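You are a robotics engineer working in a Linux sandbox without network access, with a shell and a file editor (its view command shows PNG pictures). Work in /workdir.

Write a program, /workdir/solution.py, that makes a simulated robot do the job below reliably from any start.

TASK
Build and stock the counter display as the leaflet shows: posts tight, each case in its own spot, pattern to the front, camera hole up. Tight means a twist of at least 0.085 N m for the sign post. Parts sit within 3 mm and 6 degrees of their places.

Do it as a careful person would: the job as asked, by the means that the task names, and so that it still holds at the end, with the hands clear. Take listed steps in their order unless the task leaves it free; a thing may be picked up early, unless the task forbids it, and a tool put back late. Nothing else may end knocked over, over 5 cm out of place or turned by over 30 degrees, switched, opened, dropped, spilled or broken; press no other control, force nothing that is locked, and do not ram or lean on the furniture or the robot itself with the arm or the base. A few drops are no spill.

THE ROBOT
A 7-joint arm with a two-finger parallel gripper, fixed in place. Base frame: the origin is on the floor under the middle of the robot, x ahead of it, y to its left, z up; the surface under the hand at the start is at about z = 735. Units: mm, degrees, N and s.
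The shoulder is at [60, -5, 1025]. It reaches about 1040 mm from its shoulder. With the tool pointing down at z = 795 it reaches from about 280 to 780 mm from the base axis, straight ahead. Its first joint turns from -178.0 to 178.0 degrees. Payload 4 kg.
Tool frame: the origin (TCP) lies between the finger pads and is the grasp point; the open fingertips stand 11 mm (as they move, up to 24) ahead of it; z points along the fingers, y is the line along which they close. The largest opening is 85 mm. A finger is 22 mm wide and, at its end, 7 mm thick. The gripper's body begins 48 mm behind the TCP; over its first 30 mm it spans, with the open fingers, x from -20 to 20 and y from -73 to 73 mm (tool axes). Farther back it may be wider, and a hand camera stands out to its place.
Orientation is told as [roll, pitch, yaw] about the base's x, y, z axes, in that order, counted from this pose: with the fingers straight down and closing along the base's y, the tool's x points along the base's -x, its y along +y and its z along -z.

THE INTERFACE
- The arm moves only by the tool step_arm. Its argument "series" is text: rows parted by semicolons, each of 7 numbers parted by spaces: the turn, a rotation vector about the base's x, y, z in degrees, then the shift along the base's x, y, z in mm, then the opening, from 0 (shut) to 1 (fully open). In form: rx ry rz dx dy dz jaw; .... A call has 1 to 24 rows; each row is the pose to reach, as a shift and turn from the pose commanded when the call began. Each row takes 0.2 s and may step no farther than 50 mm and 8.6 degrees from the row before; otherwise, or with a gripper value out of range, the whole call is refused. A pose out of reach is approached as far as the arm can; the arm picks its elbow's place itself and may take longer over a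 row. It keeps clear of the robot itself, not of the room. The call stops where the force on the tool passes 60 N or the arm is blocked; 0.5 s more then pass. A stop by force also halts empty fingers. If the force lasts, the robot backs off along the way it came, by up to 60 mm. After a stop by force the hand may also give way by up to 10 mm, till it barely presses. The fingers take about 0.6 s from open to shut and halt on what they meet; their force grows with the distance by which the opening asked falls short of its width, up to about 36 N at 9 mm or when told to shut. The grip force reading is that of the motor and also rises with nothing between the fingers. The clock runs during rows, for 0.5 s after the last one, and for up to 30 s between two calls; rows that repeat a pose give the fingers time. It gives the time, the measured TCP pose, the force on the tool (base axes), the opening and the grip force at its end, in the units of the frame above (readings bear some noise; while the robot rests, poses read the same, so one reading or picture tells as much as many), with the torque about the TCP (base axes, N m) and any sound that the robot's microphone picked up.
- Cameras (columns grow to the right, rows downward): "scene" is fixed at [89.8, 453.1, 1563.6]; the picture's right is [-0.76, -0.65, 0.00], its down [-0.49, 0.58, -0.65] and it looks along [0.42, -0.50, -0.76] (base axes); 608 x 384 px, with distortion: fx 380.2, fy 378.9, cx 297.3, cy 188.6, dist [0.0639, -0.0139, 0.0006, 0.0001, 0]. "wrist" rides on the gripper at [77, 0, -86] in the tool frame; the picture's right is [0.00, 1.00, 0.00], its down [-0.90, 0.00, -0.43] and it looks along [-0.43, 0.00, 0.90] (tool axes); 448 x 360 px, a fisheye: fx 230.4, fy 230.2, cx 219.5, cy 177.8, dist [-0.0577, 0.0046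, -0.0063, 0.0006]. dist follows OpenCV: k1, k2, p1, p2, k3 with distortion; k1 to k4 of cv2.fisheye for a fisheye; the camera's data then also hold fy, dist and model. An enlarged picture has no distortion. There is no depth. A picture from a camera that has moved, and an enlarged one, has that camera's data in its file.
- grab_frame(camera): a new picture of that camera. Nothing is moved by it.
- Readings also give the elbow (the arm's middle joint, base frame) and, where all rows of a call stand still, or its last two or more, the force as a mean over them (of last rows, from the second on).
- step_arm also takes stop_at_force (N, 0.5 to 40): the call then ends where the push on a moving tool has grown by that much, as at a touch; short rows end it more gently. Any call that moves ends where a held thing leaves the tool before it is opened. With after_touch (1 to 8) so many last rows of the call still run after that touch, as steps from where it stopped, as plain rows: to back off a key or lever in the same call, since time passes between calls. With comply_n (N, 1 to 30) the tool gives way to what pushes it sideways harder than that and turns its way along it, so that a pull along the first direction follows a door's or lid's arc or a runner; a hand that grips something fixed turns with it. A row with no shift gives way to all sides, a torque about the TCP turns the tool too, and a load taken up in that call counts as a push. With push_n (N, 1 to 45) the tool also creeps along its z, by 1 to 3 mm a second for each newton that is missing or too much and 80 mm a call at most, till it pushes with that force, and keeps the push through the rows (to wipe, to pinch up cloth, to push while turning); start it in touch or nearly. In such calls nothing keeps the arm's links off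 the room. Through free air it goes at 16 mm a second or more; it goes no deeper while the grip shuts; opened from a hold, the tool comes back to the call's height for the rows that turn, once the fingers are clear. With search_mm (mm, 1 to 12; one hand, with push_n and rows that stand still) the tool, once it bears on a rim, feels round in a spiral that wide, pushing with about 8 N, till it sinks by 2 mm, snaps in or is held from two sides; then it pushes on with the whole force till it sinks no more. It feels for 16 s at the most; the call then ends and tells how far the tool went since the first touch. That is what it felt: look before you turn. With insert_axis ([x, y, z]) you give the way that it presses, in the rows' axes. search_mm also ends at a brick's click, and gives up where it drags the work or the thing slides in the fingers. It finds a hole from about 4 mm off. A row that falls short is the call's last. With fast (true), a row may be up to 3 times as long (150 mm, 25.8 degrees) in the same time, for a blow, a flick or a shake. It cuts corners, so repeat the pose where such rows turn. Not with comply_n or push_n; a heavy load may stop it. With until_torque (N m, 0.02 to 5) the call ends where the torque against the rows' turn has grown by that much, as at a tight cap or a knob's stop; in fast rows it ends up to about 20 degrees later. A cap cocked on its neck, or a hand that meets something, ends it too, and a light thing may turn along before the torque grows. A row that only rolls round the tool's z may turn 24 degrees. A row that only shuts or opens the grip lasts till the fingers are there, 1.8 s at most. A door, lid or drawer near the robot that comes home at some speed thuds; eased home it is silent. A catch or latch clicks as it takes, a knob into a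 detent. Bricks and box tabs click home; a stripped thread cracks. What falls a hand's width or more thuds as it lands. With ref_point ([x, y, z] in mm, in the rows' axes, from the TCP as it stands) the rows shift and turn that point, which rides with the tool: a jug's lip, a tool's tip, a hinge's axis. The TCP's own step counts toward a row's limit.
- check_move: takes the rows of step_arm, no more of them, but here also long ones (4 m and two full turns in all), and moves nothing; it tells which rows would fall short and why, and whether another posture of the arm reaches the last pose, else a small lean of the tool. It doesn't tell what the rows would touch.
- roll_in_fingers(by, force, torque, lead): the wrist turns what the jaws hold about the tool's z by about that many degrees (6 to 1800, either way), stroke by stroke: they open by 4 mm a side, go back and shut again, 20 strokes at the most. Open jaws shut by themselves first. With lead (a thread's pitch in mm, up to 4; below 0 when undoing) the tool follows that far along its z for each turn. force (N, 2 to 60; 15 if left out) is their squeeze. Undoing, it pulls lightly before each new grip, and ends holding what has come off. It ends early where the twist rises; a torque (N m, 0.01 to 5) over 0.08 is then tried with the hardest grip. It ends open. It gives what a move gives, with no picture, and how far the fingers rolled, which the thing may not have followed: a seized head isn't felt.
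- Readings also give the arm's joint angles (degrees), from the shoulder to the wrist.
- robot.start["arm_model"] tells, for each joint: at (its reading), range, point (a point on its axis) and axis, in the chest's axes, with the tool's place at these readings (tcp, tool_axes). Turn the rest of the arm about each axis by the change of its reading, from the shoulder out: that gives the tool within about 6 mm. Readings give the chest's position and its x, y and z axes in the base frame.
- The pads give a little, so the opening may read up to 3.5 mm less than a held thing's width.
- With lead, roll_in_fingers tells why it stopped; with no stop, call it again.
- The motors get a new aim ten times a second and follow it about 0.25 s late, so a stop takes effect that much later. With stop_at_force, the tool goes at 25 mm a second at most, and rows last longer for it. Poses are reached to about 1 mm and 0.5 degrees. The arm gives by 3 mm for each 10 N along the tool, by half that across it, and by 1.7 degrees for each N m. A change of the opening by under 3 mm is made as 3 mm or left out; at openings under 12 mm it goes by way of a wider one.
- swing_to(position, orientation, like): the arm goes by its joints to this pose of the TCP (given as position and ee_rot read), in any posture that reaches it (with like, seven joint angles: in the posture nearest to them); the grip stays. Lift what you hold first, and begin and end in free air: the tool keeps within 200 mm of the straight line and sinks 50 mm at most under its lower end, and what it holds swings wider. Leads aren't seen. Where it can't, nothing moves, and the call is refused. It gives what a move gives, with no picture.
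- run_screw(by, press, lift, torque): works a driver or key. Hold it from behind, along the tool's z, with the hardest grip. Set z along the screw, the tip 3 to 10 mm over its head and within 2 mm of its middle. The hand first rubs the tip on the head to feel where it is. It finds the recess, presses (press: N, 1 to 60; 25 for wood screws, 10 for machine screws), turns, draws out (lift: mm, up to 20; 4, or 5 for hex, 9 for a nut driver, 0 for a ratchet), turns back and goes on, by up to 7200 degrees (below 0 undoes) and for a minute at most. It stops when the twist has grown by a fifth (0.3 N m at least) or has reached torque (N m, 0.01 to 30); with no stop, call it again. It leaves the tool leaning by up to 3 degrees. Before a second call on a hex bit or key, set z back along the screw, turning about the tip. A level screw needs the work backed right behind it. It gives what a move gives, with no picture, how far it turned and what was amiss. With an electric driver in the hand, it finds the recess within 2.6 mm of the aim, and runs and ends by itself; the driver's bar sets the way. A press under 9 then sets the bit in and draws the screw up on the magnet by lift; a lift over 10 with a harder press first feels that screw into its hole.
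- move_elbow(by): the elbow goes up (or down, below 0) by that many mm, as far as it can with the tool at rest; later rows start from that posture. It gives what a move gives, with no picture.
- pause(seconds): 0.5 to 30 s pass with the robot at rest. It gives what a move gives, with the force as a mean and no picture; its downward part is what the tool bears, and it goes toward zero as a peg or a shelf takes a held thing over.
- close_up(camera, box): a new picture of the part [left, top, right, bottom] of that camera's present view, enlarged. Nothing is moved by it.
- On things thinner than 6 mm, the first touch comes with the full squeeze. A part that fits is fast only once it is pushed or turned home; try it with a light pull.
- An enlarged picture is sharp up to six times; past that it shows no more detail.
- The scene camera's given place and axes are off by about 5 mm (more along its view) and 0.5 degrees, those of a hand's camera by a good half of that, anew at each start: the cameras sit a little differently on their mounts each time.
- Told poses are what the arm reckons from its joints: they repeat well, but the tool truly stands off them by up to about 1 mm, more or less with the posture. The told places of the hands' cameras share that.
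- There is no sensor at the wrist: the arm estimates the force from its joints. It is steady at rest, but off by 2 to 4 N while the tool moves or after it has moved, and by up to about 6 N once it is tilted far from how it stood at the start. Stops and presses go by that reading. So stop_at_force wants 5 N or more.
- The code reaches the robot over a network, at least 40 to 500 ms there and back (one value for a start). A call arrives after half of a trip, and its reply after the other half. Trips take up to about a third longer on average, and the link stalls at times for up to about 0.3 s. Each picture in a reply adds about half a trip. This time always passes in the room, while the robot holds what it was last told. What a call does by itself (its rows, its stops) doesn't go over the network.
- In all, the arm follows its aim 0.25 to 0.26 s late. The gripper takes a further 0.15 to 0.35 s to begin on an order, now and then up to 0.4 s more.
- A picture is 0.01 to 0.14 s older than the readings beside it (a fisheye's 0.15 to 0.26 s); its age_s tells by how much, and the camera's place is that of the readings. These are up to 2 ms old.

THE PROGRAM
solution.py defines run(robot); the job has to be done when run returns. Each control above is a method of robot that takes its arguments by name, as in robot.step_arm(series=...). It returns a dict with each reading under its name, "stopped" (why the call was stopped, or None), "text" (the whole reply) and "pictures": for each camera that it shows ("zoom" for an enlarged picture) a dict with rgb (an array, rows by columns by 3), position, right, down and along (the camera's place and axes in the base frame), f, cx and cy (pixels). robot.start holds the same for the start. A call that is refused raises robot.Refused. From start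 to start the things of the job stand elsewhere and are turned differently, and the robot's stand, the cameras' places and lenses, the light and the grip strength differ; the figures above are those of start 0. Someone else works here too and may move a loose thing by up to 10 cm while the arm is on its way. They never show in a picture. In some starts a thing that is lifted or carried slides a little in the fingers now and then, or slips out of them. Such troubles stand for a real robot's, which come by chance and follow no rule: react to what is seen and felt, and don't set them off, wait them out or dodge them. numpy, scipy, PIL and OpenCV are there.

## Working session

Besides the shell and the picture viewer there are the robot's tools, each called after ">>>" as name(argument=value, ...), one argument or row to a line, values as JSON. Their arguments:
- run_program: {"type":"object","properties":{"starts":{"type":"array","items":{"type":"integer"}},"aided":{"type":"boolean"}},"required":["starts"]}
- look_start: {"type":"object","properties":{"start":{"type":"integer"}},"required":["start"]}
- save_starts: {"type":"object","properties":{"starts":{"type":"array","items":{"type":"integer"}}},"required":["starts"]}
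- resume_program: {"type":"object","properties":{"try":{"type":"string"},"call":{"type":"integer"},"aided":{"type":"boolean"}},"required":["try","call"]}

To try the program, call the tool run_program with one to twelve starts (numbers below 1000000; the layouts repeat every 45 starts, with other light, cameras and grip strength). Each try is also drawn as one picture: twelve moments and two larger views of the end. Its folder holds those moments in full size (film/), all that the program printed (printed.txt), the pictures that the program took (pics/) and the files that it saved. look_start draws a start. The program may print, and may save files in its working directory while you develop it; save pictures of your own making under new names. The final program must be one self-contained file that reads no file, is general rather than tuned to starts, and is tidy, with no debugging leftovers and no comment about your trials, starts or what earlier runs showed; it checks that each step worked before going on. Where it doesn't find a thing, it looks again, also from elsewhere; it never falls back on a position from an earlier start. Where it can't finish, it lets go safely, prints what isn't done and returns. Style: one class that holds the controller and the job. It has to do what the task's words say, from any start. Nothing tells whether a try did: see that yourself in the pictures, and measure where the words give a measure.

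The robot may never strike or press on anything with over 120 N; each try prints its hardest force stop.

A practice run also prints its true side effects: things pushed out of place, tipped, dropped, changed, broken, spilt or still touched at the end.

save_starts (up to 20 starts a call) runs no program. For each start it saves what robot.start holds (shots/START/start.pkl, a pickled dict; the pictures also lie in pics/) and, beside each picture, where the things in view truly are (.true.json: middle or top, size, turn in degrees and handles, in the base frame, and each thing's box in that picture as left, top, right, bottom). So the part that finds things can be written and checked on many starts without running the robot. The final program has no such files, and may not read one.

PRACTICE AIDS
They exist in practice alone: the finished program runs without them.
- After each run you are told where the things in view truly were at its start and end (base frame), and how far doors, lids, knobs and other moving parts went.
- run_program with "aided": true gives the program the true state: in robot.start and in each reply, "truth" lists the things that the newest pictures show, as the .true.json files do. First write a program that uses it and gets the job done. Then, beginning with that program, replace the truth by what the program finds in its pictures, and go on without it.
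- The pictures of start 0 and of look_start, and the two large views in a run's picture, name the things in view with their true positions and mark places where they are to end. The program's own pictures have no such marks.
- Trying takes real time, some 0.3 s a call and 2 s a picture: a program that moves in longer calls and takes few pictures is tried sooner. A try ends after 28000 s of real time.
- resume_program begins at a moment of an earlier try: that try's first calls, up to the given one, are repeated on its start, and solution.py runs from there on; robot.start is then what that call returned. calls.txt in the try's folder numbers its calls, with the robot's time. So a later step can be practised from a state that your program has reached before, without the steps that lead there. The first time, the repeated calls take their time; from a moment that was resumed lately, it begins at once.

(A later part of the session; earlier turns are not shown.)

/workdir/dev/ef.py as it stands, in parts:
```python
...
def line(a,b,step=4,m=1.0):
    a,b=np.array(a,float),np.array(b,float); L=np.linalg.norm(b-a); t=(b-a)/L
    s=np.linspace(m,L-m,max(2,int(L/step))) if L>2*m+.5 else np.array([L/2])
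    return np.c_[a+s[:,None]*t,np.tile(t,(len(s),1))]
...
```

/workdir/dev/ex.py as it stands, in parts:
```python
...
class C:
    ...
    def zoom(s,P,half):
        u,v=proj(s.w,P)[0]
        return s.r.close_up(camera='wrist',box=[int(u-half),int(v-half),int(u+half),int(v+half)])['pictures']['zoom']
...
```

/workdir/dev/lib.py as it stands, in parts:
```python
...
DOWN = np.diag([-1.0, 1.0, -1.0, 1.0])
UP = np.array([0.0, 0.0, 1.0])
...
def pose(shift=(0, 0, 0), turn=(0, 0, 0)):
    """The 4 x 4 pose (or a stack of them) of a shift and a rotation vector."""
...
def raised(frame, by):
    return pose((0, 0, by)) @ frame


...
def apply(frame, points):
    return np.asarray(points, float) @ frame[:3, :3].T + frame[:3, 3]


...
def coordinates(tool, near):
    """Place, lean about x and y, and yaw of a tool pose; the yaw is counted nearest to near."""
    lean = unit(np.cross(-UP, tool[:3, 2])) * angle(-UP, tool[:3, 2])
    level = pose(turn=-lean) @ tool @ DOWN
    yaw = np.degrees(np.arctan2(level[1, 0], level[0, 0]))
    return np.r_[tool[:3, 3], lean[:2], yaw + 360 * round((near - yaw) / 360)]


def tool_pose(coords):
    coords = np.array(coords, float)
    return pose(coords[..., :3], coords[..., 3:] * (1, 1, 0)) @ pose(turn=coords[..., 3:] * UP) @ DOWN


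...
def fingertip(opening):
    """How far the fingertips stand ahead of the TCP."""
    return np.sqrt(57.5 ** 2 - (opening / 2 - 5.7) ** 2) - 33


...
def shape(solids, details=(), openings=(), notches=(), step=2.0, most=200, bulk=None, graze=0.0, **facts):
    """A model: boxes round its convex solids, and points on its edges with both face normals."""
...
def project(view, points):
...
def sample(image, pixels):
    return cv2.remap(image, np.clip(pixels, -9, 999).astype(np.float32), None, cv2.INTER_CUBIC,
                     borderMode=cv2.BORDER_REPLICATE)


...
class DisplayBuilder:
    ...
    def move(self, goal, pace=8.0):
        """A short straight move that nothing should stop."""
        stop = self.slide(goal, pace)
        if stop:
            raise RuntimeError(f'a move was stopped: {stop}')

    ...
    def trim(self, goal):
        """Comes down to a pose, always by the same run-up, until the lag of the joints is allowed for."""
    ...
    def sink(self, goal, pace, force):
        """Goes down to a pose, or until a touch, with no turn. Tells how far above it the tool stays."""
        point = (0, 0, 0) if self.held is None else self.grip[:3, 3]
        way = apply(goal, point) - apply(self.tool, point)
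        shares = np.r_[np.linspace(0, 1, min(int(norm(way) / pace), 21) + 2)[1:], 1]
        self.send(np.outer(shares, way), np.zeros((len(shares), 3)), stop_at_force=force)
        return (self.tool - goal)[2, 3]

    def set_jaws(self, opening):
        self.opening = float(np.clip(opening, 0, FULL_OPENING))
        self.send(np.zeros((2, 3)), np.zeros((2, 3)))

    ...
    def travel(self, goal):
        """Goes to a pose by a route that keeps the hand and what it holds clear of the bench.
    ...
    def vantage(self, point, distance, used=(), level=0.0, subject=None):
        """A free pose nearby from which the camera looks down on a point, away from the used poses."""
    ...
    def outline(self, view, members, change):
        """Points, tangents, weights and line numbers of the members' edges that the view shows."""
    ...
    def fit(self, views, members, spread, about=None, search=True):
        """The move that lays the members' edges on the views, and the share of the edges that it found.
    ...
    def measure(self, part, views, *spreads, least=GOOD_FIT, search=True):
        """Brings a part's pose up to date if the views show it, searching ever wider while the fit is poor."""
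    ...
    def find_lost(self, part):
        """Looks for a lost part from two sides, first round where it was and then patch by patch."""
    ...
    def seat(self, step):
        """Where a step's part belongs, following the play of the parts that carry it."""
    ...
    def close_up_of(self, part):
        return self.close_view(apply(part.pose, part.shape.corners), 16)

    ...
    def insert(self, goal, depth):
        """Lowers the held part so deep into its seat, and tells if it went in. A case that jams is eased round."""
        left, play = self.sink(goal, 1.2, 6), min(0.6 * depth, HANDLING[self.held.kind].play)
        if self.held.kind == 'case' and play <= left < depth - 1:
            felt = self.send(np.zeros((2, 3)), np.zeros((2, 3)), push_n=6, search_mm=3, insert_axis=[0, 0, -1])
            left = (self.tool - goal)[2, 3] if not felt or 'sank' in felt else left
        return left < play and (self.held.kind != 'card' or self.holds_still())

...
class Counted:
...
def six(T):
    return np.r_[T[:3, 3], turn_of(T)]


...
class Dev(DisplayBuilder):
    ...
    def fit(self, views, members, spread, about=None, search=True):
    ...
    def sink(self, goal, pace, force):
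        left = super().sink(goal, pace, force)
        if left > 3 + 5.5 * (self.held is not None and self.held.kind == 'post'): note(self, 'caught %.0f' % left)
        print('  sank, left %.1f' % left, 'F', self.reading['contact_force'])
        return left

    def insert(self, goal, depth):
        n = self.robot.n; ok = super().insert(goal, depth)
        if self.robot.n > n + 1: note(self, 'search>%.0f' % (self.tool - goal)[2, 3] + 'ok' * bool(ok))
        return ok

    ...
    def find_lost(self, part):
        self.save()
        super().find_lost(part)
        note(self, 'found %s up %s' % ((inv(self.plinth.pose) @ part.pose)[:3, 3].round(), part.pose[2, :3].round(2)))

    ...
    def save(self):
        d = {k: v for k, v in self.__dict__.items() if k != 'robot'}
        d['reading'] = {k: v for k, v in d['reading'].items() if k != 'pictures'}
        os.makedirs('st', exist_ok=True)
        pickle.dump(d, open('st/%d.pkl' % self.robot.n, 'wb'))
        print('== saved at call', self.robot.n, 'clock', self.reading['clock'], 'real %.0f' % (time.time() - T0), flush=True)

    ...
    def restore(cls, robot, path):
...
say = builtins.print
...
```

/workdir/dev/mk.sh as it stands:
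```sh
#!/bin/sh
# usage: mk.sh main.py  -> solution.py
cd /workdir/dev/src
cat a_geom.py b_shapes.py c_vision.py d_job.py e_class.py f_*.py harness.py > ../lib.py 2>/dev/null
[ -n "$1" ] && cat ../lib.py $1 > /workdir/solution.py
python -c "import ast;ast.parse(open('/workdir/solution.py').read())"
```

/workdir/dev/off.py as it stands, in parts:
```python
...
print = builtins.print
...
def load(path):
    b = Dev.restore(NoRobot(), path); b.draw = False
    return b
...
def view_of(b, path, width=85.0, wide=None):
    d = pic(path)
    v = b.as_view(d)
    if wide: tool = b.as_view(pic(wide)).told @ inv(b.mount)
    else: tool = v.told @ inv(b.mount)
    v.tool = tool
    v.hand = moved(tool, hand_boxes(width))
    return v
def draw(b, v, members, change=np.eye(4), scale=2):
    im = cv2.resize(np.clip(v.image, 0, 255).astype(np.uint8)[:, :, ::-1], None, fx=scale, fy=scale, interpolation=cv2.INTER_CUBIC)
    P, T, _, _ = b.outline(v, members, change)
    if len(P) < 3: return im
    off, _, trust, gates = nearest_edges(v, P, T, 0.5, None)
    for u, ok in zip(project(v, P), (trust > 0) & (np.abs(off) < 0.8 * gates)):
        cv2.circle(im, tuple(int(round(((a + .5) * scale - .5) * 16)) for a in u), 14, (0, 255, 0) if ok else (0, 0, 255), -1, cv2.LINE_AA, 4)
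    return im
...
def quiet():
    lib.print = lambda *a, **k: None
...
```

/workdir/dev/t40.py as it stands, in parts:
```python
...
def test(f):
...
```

View /workdir/tmp/m.png

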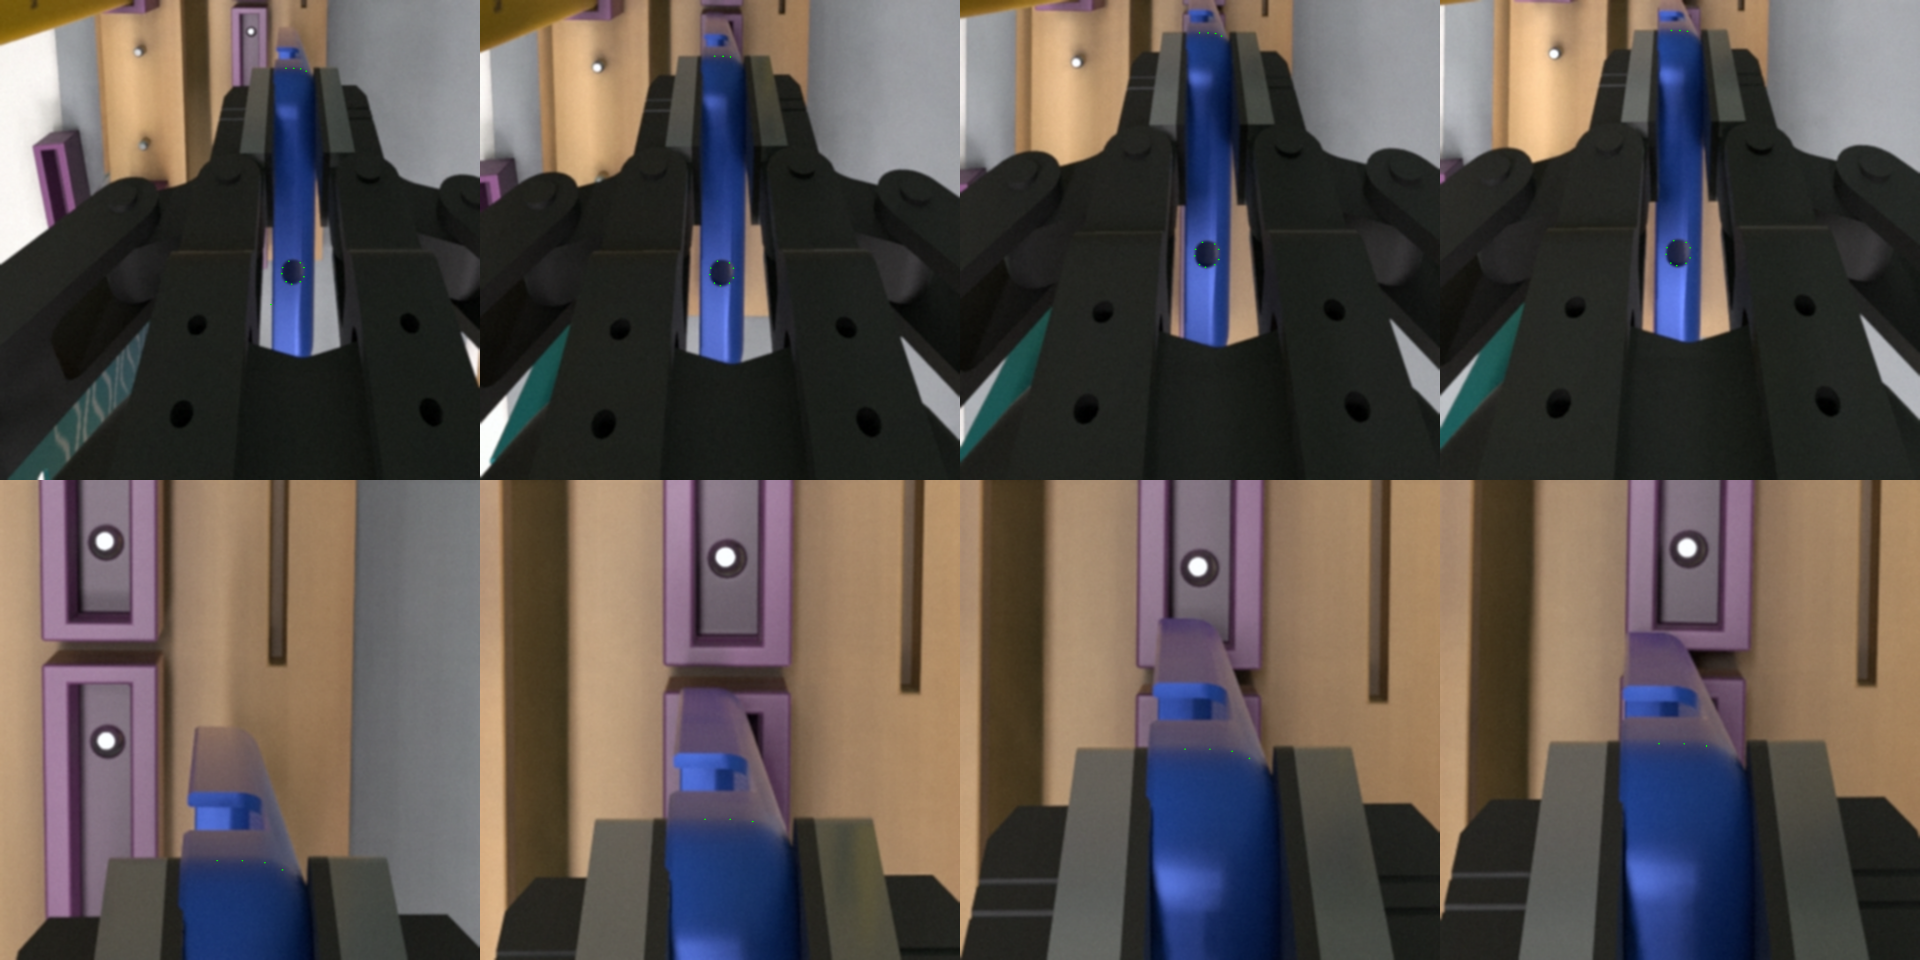

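```bash
cd /workdir; cat > dev/t62.py <<'E'
from off import *
quiet()
b = load('/workdir/runs/057_start111/st/686.pkl')
R='/workdir/runs/056_start111/pics/'
step=b.steps[16]; part=[p for p in b.parts if p.colour=='blue'][0]
b.held=part; b.width=11.4
ims=[]
for n in (680,684,694,758):
  vs=[view_of(b,R+f'{k}_zoom.png',9.5,R+f'{n+2}_wrist.png') for k in (n,n+1)]
  t=vs[0].tool
  b.reading['position']=t[:3,3]; b.reading['ee_rot']=Rotation.from_matrix((t@DOWN)[:3,:3]).as_euler('xyz',degrees=True)
  print(n,'tool in seat',coordinates(inv(b.seat(step))@t,0))
  pads=t@pose((fingertip(11.4)-11)*UP)
  res=[]
  for lean in (-7,-14,-21,-28):
   for drop in (0,7):
    hold=pose((149-22+drop+11*abs(np.sin(np.radians(lean))))*UP,180*UP)@DOWN@pose((33,0,0))@pose(turn=(0,lean,0))@pose(-fingertip(11.4)*UP)
    part.pose=t@inv(hold)
    ch,sh=b.fit(vs,[part],(1,.3,3,2,.1,2),pads)
    cnt=sum(len(b.outline(v,[part],ch)[0]) for v in vs)
    print('   ',lean,drop,'%.2f'%sh,cnt,'hold0',coordinates(hold,0),'->',coordinates(inv(ch@part.pose)@t,0))
    if n in (680,694) and drop==0 and lean>-28: ims.append(np.vstack([cv2.resize(draw(b,v,[part],ch),(400,400)) for v in vs[1:]]))
cv2.imwrite('/workdir/tmp/m.png',np.vstack([np.hstack(ims[:3]),np.hstack(ims[3:])]))
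E
cd dev; time python t62.py
```

```text
680 tool in seat [ 36.   -29.74 208.31  -0.16 -16.6  179.5 ]
    -7 0 0.45 173 hold0 [ 35.99  -0.   152.66   0.     7.   180.  ] -> [  36.13    0.45  153.05   -2.8     6.97 -178.74]
    -7 7 0.46 173 hold0 [ 35.99  -0.   159.66   0.     7.   180.  ] -> [  36.15    0.24  153.18   -2.64    6.97 -178.9 ]
    -14 0 0.50 98 hold0 [ 38.93  -0.   153.43   0.    14.   180.  ] -> [ 38.78   0.38 152.82  -1.83  14.03 177.92]
    -14 7 0.43 136 hold0 [ 38.93  -0.   160.43   0.    14.   180.  ] -> [ 38.52  -0.03 152.81  -0.01  14.   177.98]
    -21 0 0.47 112 hold0 [ 41.78  -0.   153.81   0.    21.   180.  ] -> [  41.64    0.43  152.65   -2.69   20.98 -179.19]
    -21 7 0.23 112 hold0 [ 41.78  -0.   160.81   0.    21.   180.  ] -> [  41.24   -0.25  156.63    2.34   21.   -179.59]
    -28 0 0.45 72 hold0 [ 44.5  -0.  153.8   0.   28.  180. ] -> [ 43.75   0.21 151.81  -1.58  28.01 179.04]
    -28 7 0.33 109 hold0 [ 44.5  -0.  160.8   0.   28.  180. ] -> [ 43.53  -0.43 155.76   3.93  27.9  177.24]
684 tool in seat [  37.38   -1.03  177.82    0.13  -16.12 -179.7 ]
    -7 0 0.42 127 hold0 [ 35.99  -0.   152.66   0.     7.   180.  ] -> [  35.92   -0.37  152.67    1.55    7.02 -178.84]
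    -7 7 0.42 164 hold0 [ 35.99  -0.   159.66   0.     7.   180.  ] -> [ 36.36  -0.25 153.5    1.57   6.98 178.83]
    -14 0 0.60 93 hold0 [ 38.93  -0.   153.43   0.    14.   180.  ] -> [ 38.53   0.28 152.51  -1.05  14.01 178.14]
    -14 7 0.54 130 hold0 [ 38.93  -0.   160.43   0.    14.   180.  ] -> [ 38.11  -0.18 152.18   2.02  13.97 178.72]
    -21 0 0.49 115 hold0 [ 41.78  -0.   153.81   0.    21.   180.  ] -> [ 41.63  -0.25 152.61   1.21  21.   179.62]
    -21 7 0.34 114 hold0 [ 41.78  -0.   160.81   0.    21.   180.  ] -> [ 41.24  -0.16 156.74   1.53  20.98 178.69]
    -28 0 0.45 107 hold0 [ 44.5  -0.  153.8   0.   28.  180. ] -> [ 44.4   -0.44 152.2    2.81  27.94 177.45]
    -28 7 0.43 107 hold0 [ 44.5  -0.  160.8   0.   28.  180. ] -> [ 43.06  -0.24 155.37   2.29  27.96 178.34]
694 tool in seat [  37.72  -28.99  209.42    0.33  -16.12 -179.41]
    -7 0 0.44 164 hold0 [ 35.99  -0.   152.66   0.     7.   180.  ] -> [  36.04    0.48  152.85   -2.14    6.97 -178.47]
    -7 7 0.45 164 hold0 [ 35.99  -0.   159.66   0.     7.   180.  ] -> [  36.09    0.29  153.     -2.      6.97 -178.61]
    -14 0 0.61 92 hold0 [ 38.93  -0.   153.43   0.    14.   180.  ] -> [ 38.69   0.28 152.65  -1.05  14.02 178.26]
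    -14 7 0.58 91 hold0 [ 38.93  -0.   160.43   0.    14.   180.  ] -> [ 38.2    0.07 152.29  -0.83  14.01 178.15]
    -21 0 0.34 77 hold0 [ 41.78  -0.   153.81   0.    21.   180.  ] -> [ 41.47   0.41 152.44  -2.61  21.02 178.81]
    -21 7 0.34 73 hold0 [ 41.78  -0.   160.81   0.    21.   180.  ] -> [ 41.02  -0.03 156.44   0.12  21.   179.74]
    -28 0 0.34 69 hold0 [ 44.5  -0.  153.8   0.   28.  180. ] -> [ 43.73   0.17 151.7   -0.91  28.   179.65]
    -28 7 0.31 98 hold0 [ 44.5  -0.  160.8   0.   28.  180. ] -> [  42.91   -0.27  155.05    3.09   28.   -179.68]
758 tool in seat [  33.66    0.03  178.78    0.98  -24.63 -178.66]
    -7 0 0.56 105 hold0 [ 35.99  -0.   152.66   0.     7.   180.  ] -> [  36.2     0.04  152.76   -0.4     7.   -178.75]
    -7 7 0.63 104 hold0 [ 35.99  -0.   159.66   0.     7.   180.  ] -> [  36.2    -0.01  152.84    0.01    7.   -178.73]
    -14 0 0.46 69 hold0 [ 38.93  -0.   153.43   0.    14.   180.  ] -> [ 38.63  -0.01 152.32   0.12  13.99 178.45]
    -14 7 0.48 82 hold0 [ 38.93  -0.   160.43   0.    14.   180.  ] -> [ 38.57  -0.37 156.31   2.73  13.97 178.77]
    -21 0 0.48 78 hold0 [ 41.78  -0.   153.81   0.    21.   180.  ] -> [ 41.67   0.02 152.48  -0.17  21.   178.16]
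    -21 7 0.38 76 hold0 [ 41.78  -0.   160.81   0.    21.   180.  ] -> [ 40.69  -0.25 155.16   2.44  20.97 178.81]
    -28 0 0.33 76 hold0 [ 44.5  -0.  153.8   0.   28.  180. ] -> [ 44.03  -0.04 151.83   0.08  28.   177.48]
    -28 7 0.41 67 hold0 [ 44.5  -0.  160.8   0.   28.  180. ] -> [ 42.46  -0.13 153.99   1.73  27.99 179.37]
real	0m2.283s
user	0m3.265s
sys	0m0.084s
```

View /workdir/tmp/m.png

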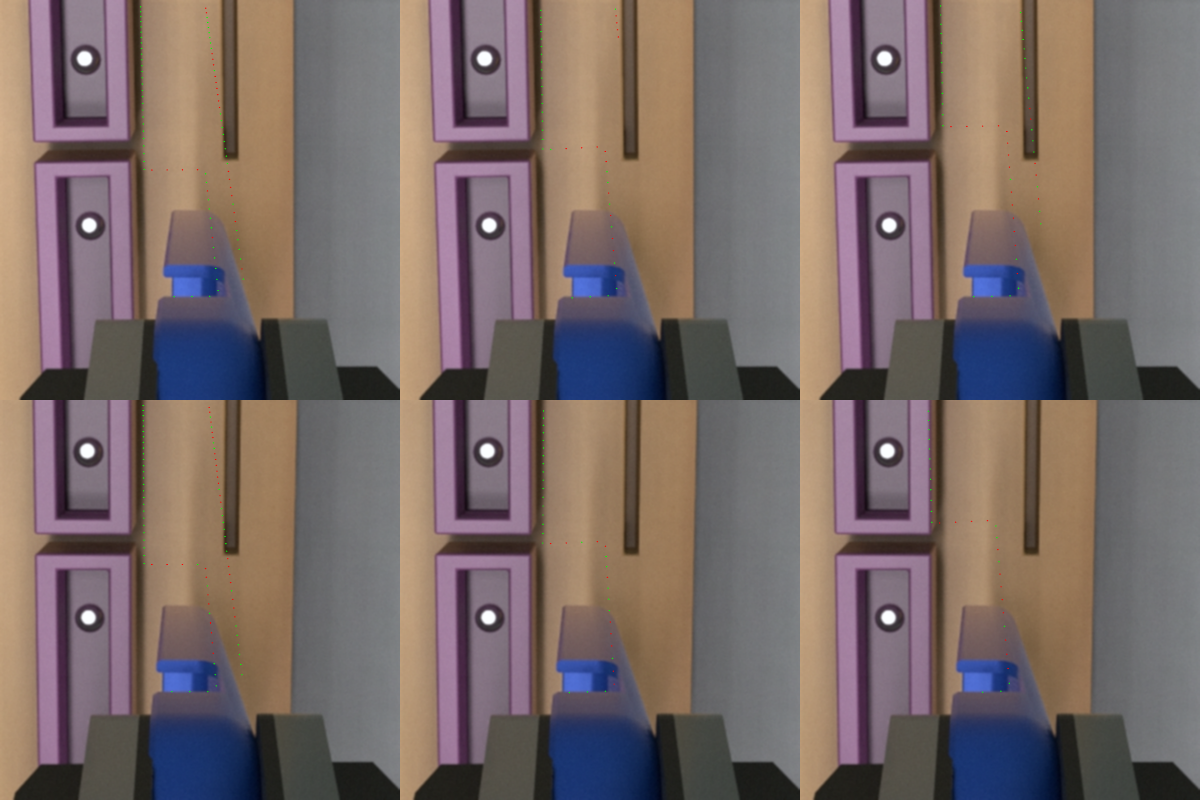

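```bash
cd /workdir; cat > dev/t63.py <<'E'
import re,glob,collections
import numpy as np
st=collections.defaultdict(list)
for f in sorted(glob.glob('/workdir/runs/05[1-7]_*/log.txt')+glob.glob('/workdir/runs/049_*/log.txt')):
    txt=open(f).read()
    for blk in txt.split('=== step')[1:]:
        m=re.search(r'take case (\w+) hold \[([^\]]*)\] cost ([\d.]+)',blk)
        if not m: continue
        h=np.array(m.group(2).split(),float)
        lean=-h[4] if abs(h[5])>90 else h[4]
        lean=int(round(lean))
        shares=[float(x) for x in re.findall(r'case (\d\.\d\d) d=',blk.split('taken width')[-1].split('let go')[0])]
        st[lean].append((blk.count('lined up'),'search' in blk,'slid' in blk, np.mean(shares) if shares else 0, h[0]*(1 if abs(h[5])>90 else -1),f.split('/')[-2],m.group(1)))
for k in sorted(st):
    v=st[k]; print(k,len(v),'lineups %.2f'%np.mean([x[0] for x in v]),'search %.2f'%np.mean([x[1] for x in v]),'slid %.2f'%np.mean([x[2] for x in v]),'share %.2f'%np.mean([x[3] for x in v]),'x %.1f'%np.mean([x[4] for x in v]), [x[5:] for x in v][:4] if len(v)<8 else '')
E
python dev/t63.py
```

```text
-21 56 lineups 1.04 search 0.04 slid 0.04 share 0.80 x 41.8 
-14 29 lineups 0.97 search 0.07 slid 0.07 share 0.77 x 38.9 
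-7 7 lineups 1.00 search 0.29 slid 0.14 share 0.84 x 36.0 [('049_start57', 'blue'), ('051_start91', 'blue'), ('051_start92', 'blue'), ('051_start96', 'blue')]
0 126 lineups 1.04 search 0.28 slid 0.05 share 0.81 x 33.0 
7 36 lineups 1.08 search 0.31 slid 0.11 share 0.81 x 30.0 
```

```bash
cd /workdir; ls runs/056_start113/pics/*.png | sed 's/.*\///;s/.png//' | sort -n | awk -F_ '$1>790 {printf "%s ", $0}' | cut -c1-900; echo; python - <<'E'
import sys; sys.path.insert(0,'/workdir/dev')
from PIL import Image, ImageDraw
import glob,os,numpy as np
def pick(run,lo,test,n):
    out=[]
    for f in sorted(glob.glob(f'/workdir/runs/{run}/pics/*_zoom.png'),key=lambda f:int(os.path.basename(f).split('_')[0])):
        k=int(os.path.basename(f).split('_')[0])
        if k<lo: continue
        a=np.asarray(Image.open(f).convert('RGB')).astype(int)
        out.append((test(a).mean(),k,f))
    return sorted(out,reverse=True)[:n]
y=pick('056_start113',900,lambda a:(a[...,0]>150)&(a[...,1]>130)&(a[...,2]<70),12)
b=pick('056_start111',820,lambda a:(a[...,2]>a[...,0]+60)&(a[...,2]>a[...,1]+40),4)
print([k for _,k,_ in y],[k for _,k,_ in b])
o=Image.new('RGB',(1600,800))
for i,(_,k,f) in enumerate(y[:12:3]+b):
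    im=Image.open(f).convert('RGB').resize((400,400)); ImageDraw.Draw(im).text((3,3),str(k),fill=(255,0,0)); o.paste(im,(i%4*400,i//4*400))
o.save('/workdir/tmp/m.png')
E
```

```text
793_wrist 794_zoom 797_zoom 799_wrist 800_zoom 802_wrist 803_zoom 806_wrist 807_zoom 809_wrist 810_zoom 812_zoom 814_wrist 815_zoom 817_wrist 818_zoom 825_zoom 828_zoom 830_wrist 831_zoom 833_wrist 834_zoom 836_wrist 837_zoom 840_wrist 841_zoom 843_wrist 844_zoom 846_wrist 847_zoom 849_wrist 850_zoom 857_zoom 860_zoom 862_wrist 863_zoom 865_wrist 866_zoom 868_wrist 869_zoom 871_wrist 872_zoom 874_wrist 875_zoom 877_wrist 878_zoom 880_wrist 881_zoom 888_zoom 891_zoom 894_wrist 895_zoom 897_wrist 898_zoom 900_wrist 901_zoom 904_wrist 905_zoom 907_wrist 908_zoom 910_wrist 911_zoom 913_wrist 914_zoom 921_zoom 924_zoom 926_wrist 927_zoom 929_wrist 930_zoom 932_wrist 933_zoom 935_wrist 936_zoom 938_wrist 939_zoom 941_wrist 942_zoom 944_wrist 945_zoom 952_zoom 956_zoom 958_wrist 959_zoom 961_wrist 962_zoom 964_wrist 965_zoom 967_wrist 968_zoom 970_wrist 971_zoom 973_wrist 974_zoom 976_wrist 977

[1041, 1021, 968, 936, 1030, 959, 905, 927, 914, 956, 921, 952] [832, 829, 1036, 838]
```

View /workdir/tmp/m.png

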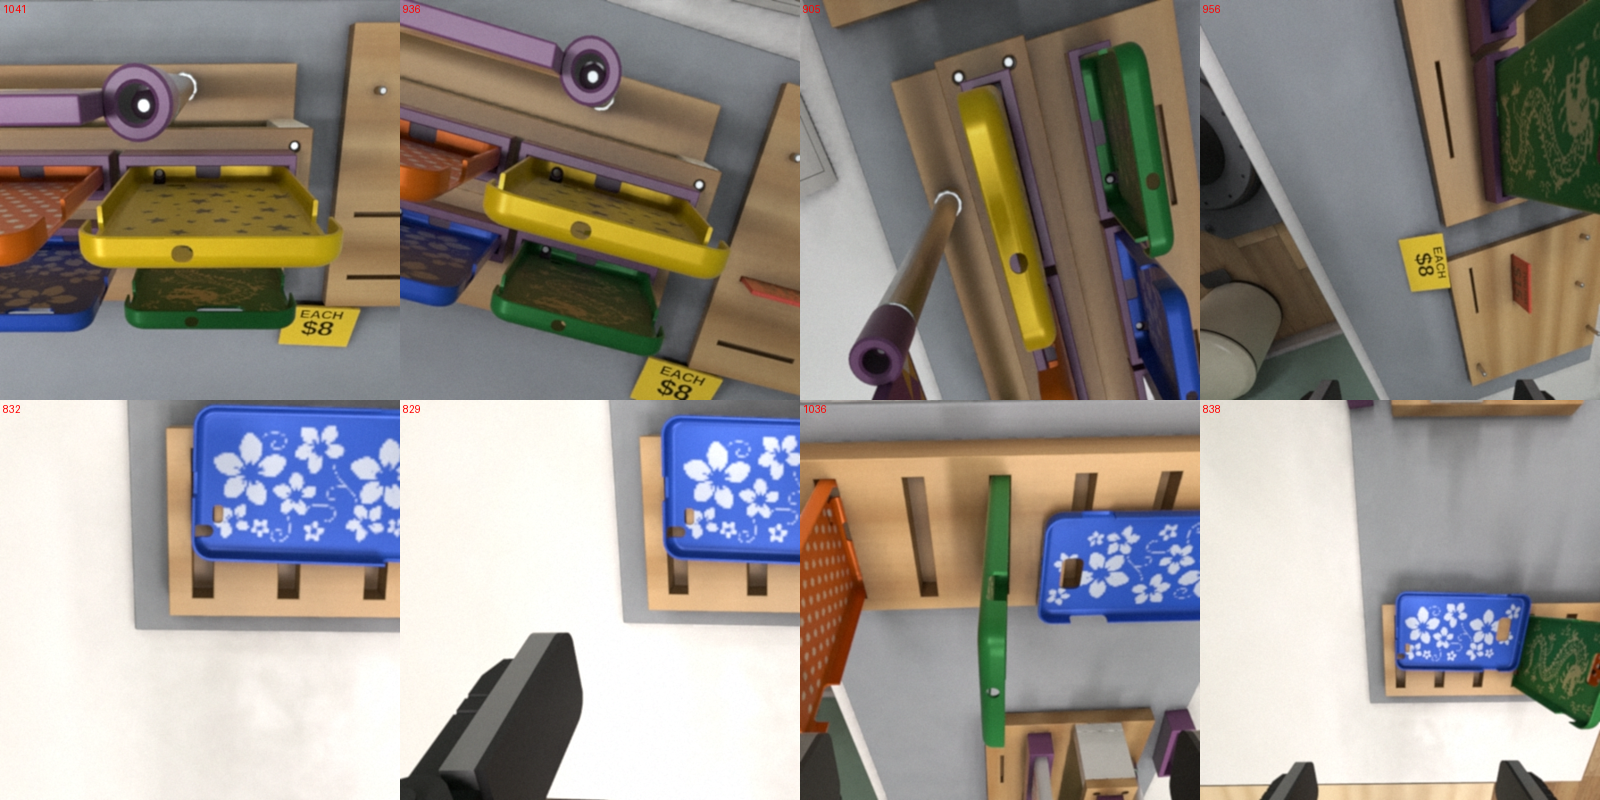

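```bash
cd /workdir; cat > dev/src/main_probe.py <<'E'


def run(robot):
    b = Dev.restore(Counted(robot, 1117), '/workdir/runs/057_start111/st/901.pkl')
    first = Dev.restore(None, '/workdir/runs/057_start111/st/36.pkl')
    b.reading = robot.start; b.opening = 85.0
    by = lambda bb, c: [p for p in bb.parts if p.kind == 'case' and p.colour == c][0]
    by(b, 'orange').pose, by(b, 'orange').carrier = by(first, 'orange').pose, b.rack
    case = by(b, 'blue'); case.carrier = None
    case.pose = b.rack.pose @ pose((0, 125, 5.7), (90, 0, 0))
    b.move(raised(b.tool, 120), 20)
    b.find_lost(case)
    say('case on rack', six(inv(b.rack.pose) @ case.pose), 'world', six(case.pose))
    used = []
    for k in range(2):
        used.append(b.vantage(apply(case.pose, (0, 0, 110)), 170, used, subject=case)); b.travel(used[-1])
        v = b.close_up_of(case)
        if k: b.measure(case, [v, v0], (2, 2, 2, 1, 1, 1))
        v0 = v
    say('case on rack', six(inv(b.rack.pose) @ case.pose))
    for name, vv in (('a', v),):
        for y in (-4.5,):
            xs, zs = np.meshgrid(np.arange(-50, 50, 0.2), np.arange(155, -6, -0.2))
            im = sample(vv.image, project(vv, apply(case.pose, np.dstack([xs, 0 * xs + y, zs]))))
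            cv2.imwrite('flat.png', np.clip(im, 0, 255).astype(np.uint8)[:, :, ::-1])
    b.save()
    b.set_jaws(0)
    yaw = np.degrees(np.arctan2(case.pose[1, 2], case.pose[0, 2]))
    for x, z, turn in ((0, 70, 0), (30, 70, 0), (41, 70, 0)):
        p = apply(case.pose, (x, 5.7, z))
        tool = tool_pose((*(p + (fingertip(0) + 10) * UP), 0, 0, yaw + turn))
        b.travel(raised(tool, 20)); b.trim(tool)
        b.sink(raised(tool, -26), 1.2, 5)
        say(x, z, 'tip in case frame', apply(inv(case.pose) @ b.tool, fingertip(0) * UP), b.reading['contact_force'])
        b.move(raised(tool, 20))
    b.save()
E
dev/mk.sh main_probe.py
```

```text
(no output)
```

>>> resume_program(
  try="056_start111",
  call=1117,
)

```text
start 111: the program ran to its end; ended at 2895 s after 29 calls; force stops 0; side effects: none; picture: runs/058_start111/film.png
truly, at the start (base frame, mm): display plinth middle [475.0, 5.0, 756.0], turned -90.0 degrees; white riser middle [306.0, -236.0, 774.0], turned -119.0 degrees; white riser middle [270.0, -294.0, 774.0], turned -175.0 degrees; display shelf middle [320.0, 5.0, 749.0], turned -90.0 degrees; header sign middle [485.0, -350.0, 782.0], turned 0.0 degrees; yellow price card middle [410.0, -235.0, 770.0], turned -90.0 degrees; red offer card middle [460.0, -235.0, 770.0], turned -90.0 degrees; purple case holder middle [291.0, 237.0, 754.0], turned -88.0 degrees; teal wave phone case middle [453.0, 380.0, 822.0], turned -90.0 degrees; purple case holder middle [355.0, 245.0, 754.0], turned -90.0 degrees; orange dotted phone case middle [303.0, 380.0, 822.0], turned -90.0 degrees; purple case holder middle [405.0, 245.0, 754.0], turned -90.0 degrees; yellow star phone case middle [503.0, 380.0, 822.0],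 turned -90.0 degrees; purple case holder middle [455.0, 245.0, 754.0], turned -90.0 degrees; white heart phone case middle [353.0, 380.0, 822.0], turned -90.0 degrees; purple case holder middle [566.0, 207.0, 754.0], turned -161.0 degrees
truly, at the end (base frame, mm): display plinth middle [475.0, 5.0, 756.0], turned -90.0 degrees; white riser middle [503.0, 155.0, 792.0], turned 90.0 degrees; white riser middle [503.0, -145.0, 792.0], turned 90.0 degrees; display shelf middle [503.0, 5.0, 827.0], turned 90.0 degrees; header sign middle [547.0, 6.0, 1019.0], turned 90.0 degrees; yellow price card middle [406.0, 80.0, 772.0], turned -90.0 degrees; red offer card middle [406.0, -70.0, 772.0], turned -90.0 degrees; purple case holder middle [445.0, 105.0, 772.0], turned 90.0 degrees; teal wave phone case middle [502.0, 104.0, 912.0], turned -90.0 degrees; purple case holder middle [503.0, -95.0, 842.0], turned -90.0 degrees; orange dotted phone case middle [303.0, 380.0, 822.0], turned -90.0 degrees; purple case holder middle [446.0, -94.0, 772.0], turned 90.0 degrees; yellow star phone case middle [503.0, -95.0, 912.0], turned -90.0 degrees; purple case holder middle [446.0, 6.0, 772.0], turned -90.0 degrees; white heart phone case middle [445.0, 105.0, 842.0], turned -90.0 degrees; purple case holder middle [502.0, 105.0, 842.0], turned -90.0 degrees
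case on rack [ 20.7  150.45   3.34  90.11  -0.68  -0.42] world [581.   358.14 766.64  68.91 -69.96 -69.63]
case on rack [ 21.22 150.31   6.57  90.51  -0.49  -0.29]
0 70 tip in case frame [-0.18 -2.76 69.88] [0.3, -0.5, -0.2]
30 70 tip in case frame [30.18 -2.92 70.12] [0.9, -0.5, -1.2]
41 70 tip in case frame [41.71 -6.24 69.5 ] [0.4, -2.2, 1.2]
```

```bash
cd /workdir; python - <<'E'
import cv2,numpy as np
im=cv2.imread('runs/058_start111/flat.png')
for x in range(-50,51,10):
    c=int((x+50)/0.2); cv2.line(im,(c,0),(c,12),(0,0,255),1); cv2.putText(im,str(x),(c-8,24),0,0.35,(0,0,255))
for z in range(0,156,10):
    r=int((155-z)/0.2); cv2.line(im,(0,r),(12,r),(0,0,255),1); cv2.putText(im,str(z),(13,r+4),0,0.35,(0,0,255))
import glob,os
fs=sorted(glob.glob('runs/058_start111/pics/*zoom.png'))
z=[cv2.resize(cv2.imread(f),(im.shape[0],im.shape[0])) for f in fs[-1:]]
cv2.imwrite('tmp/m.png',np.hstack([im]+z))
E
```

```text
(no output)
```

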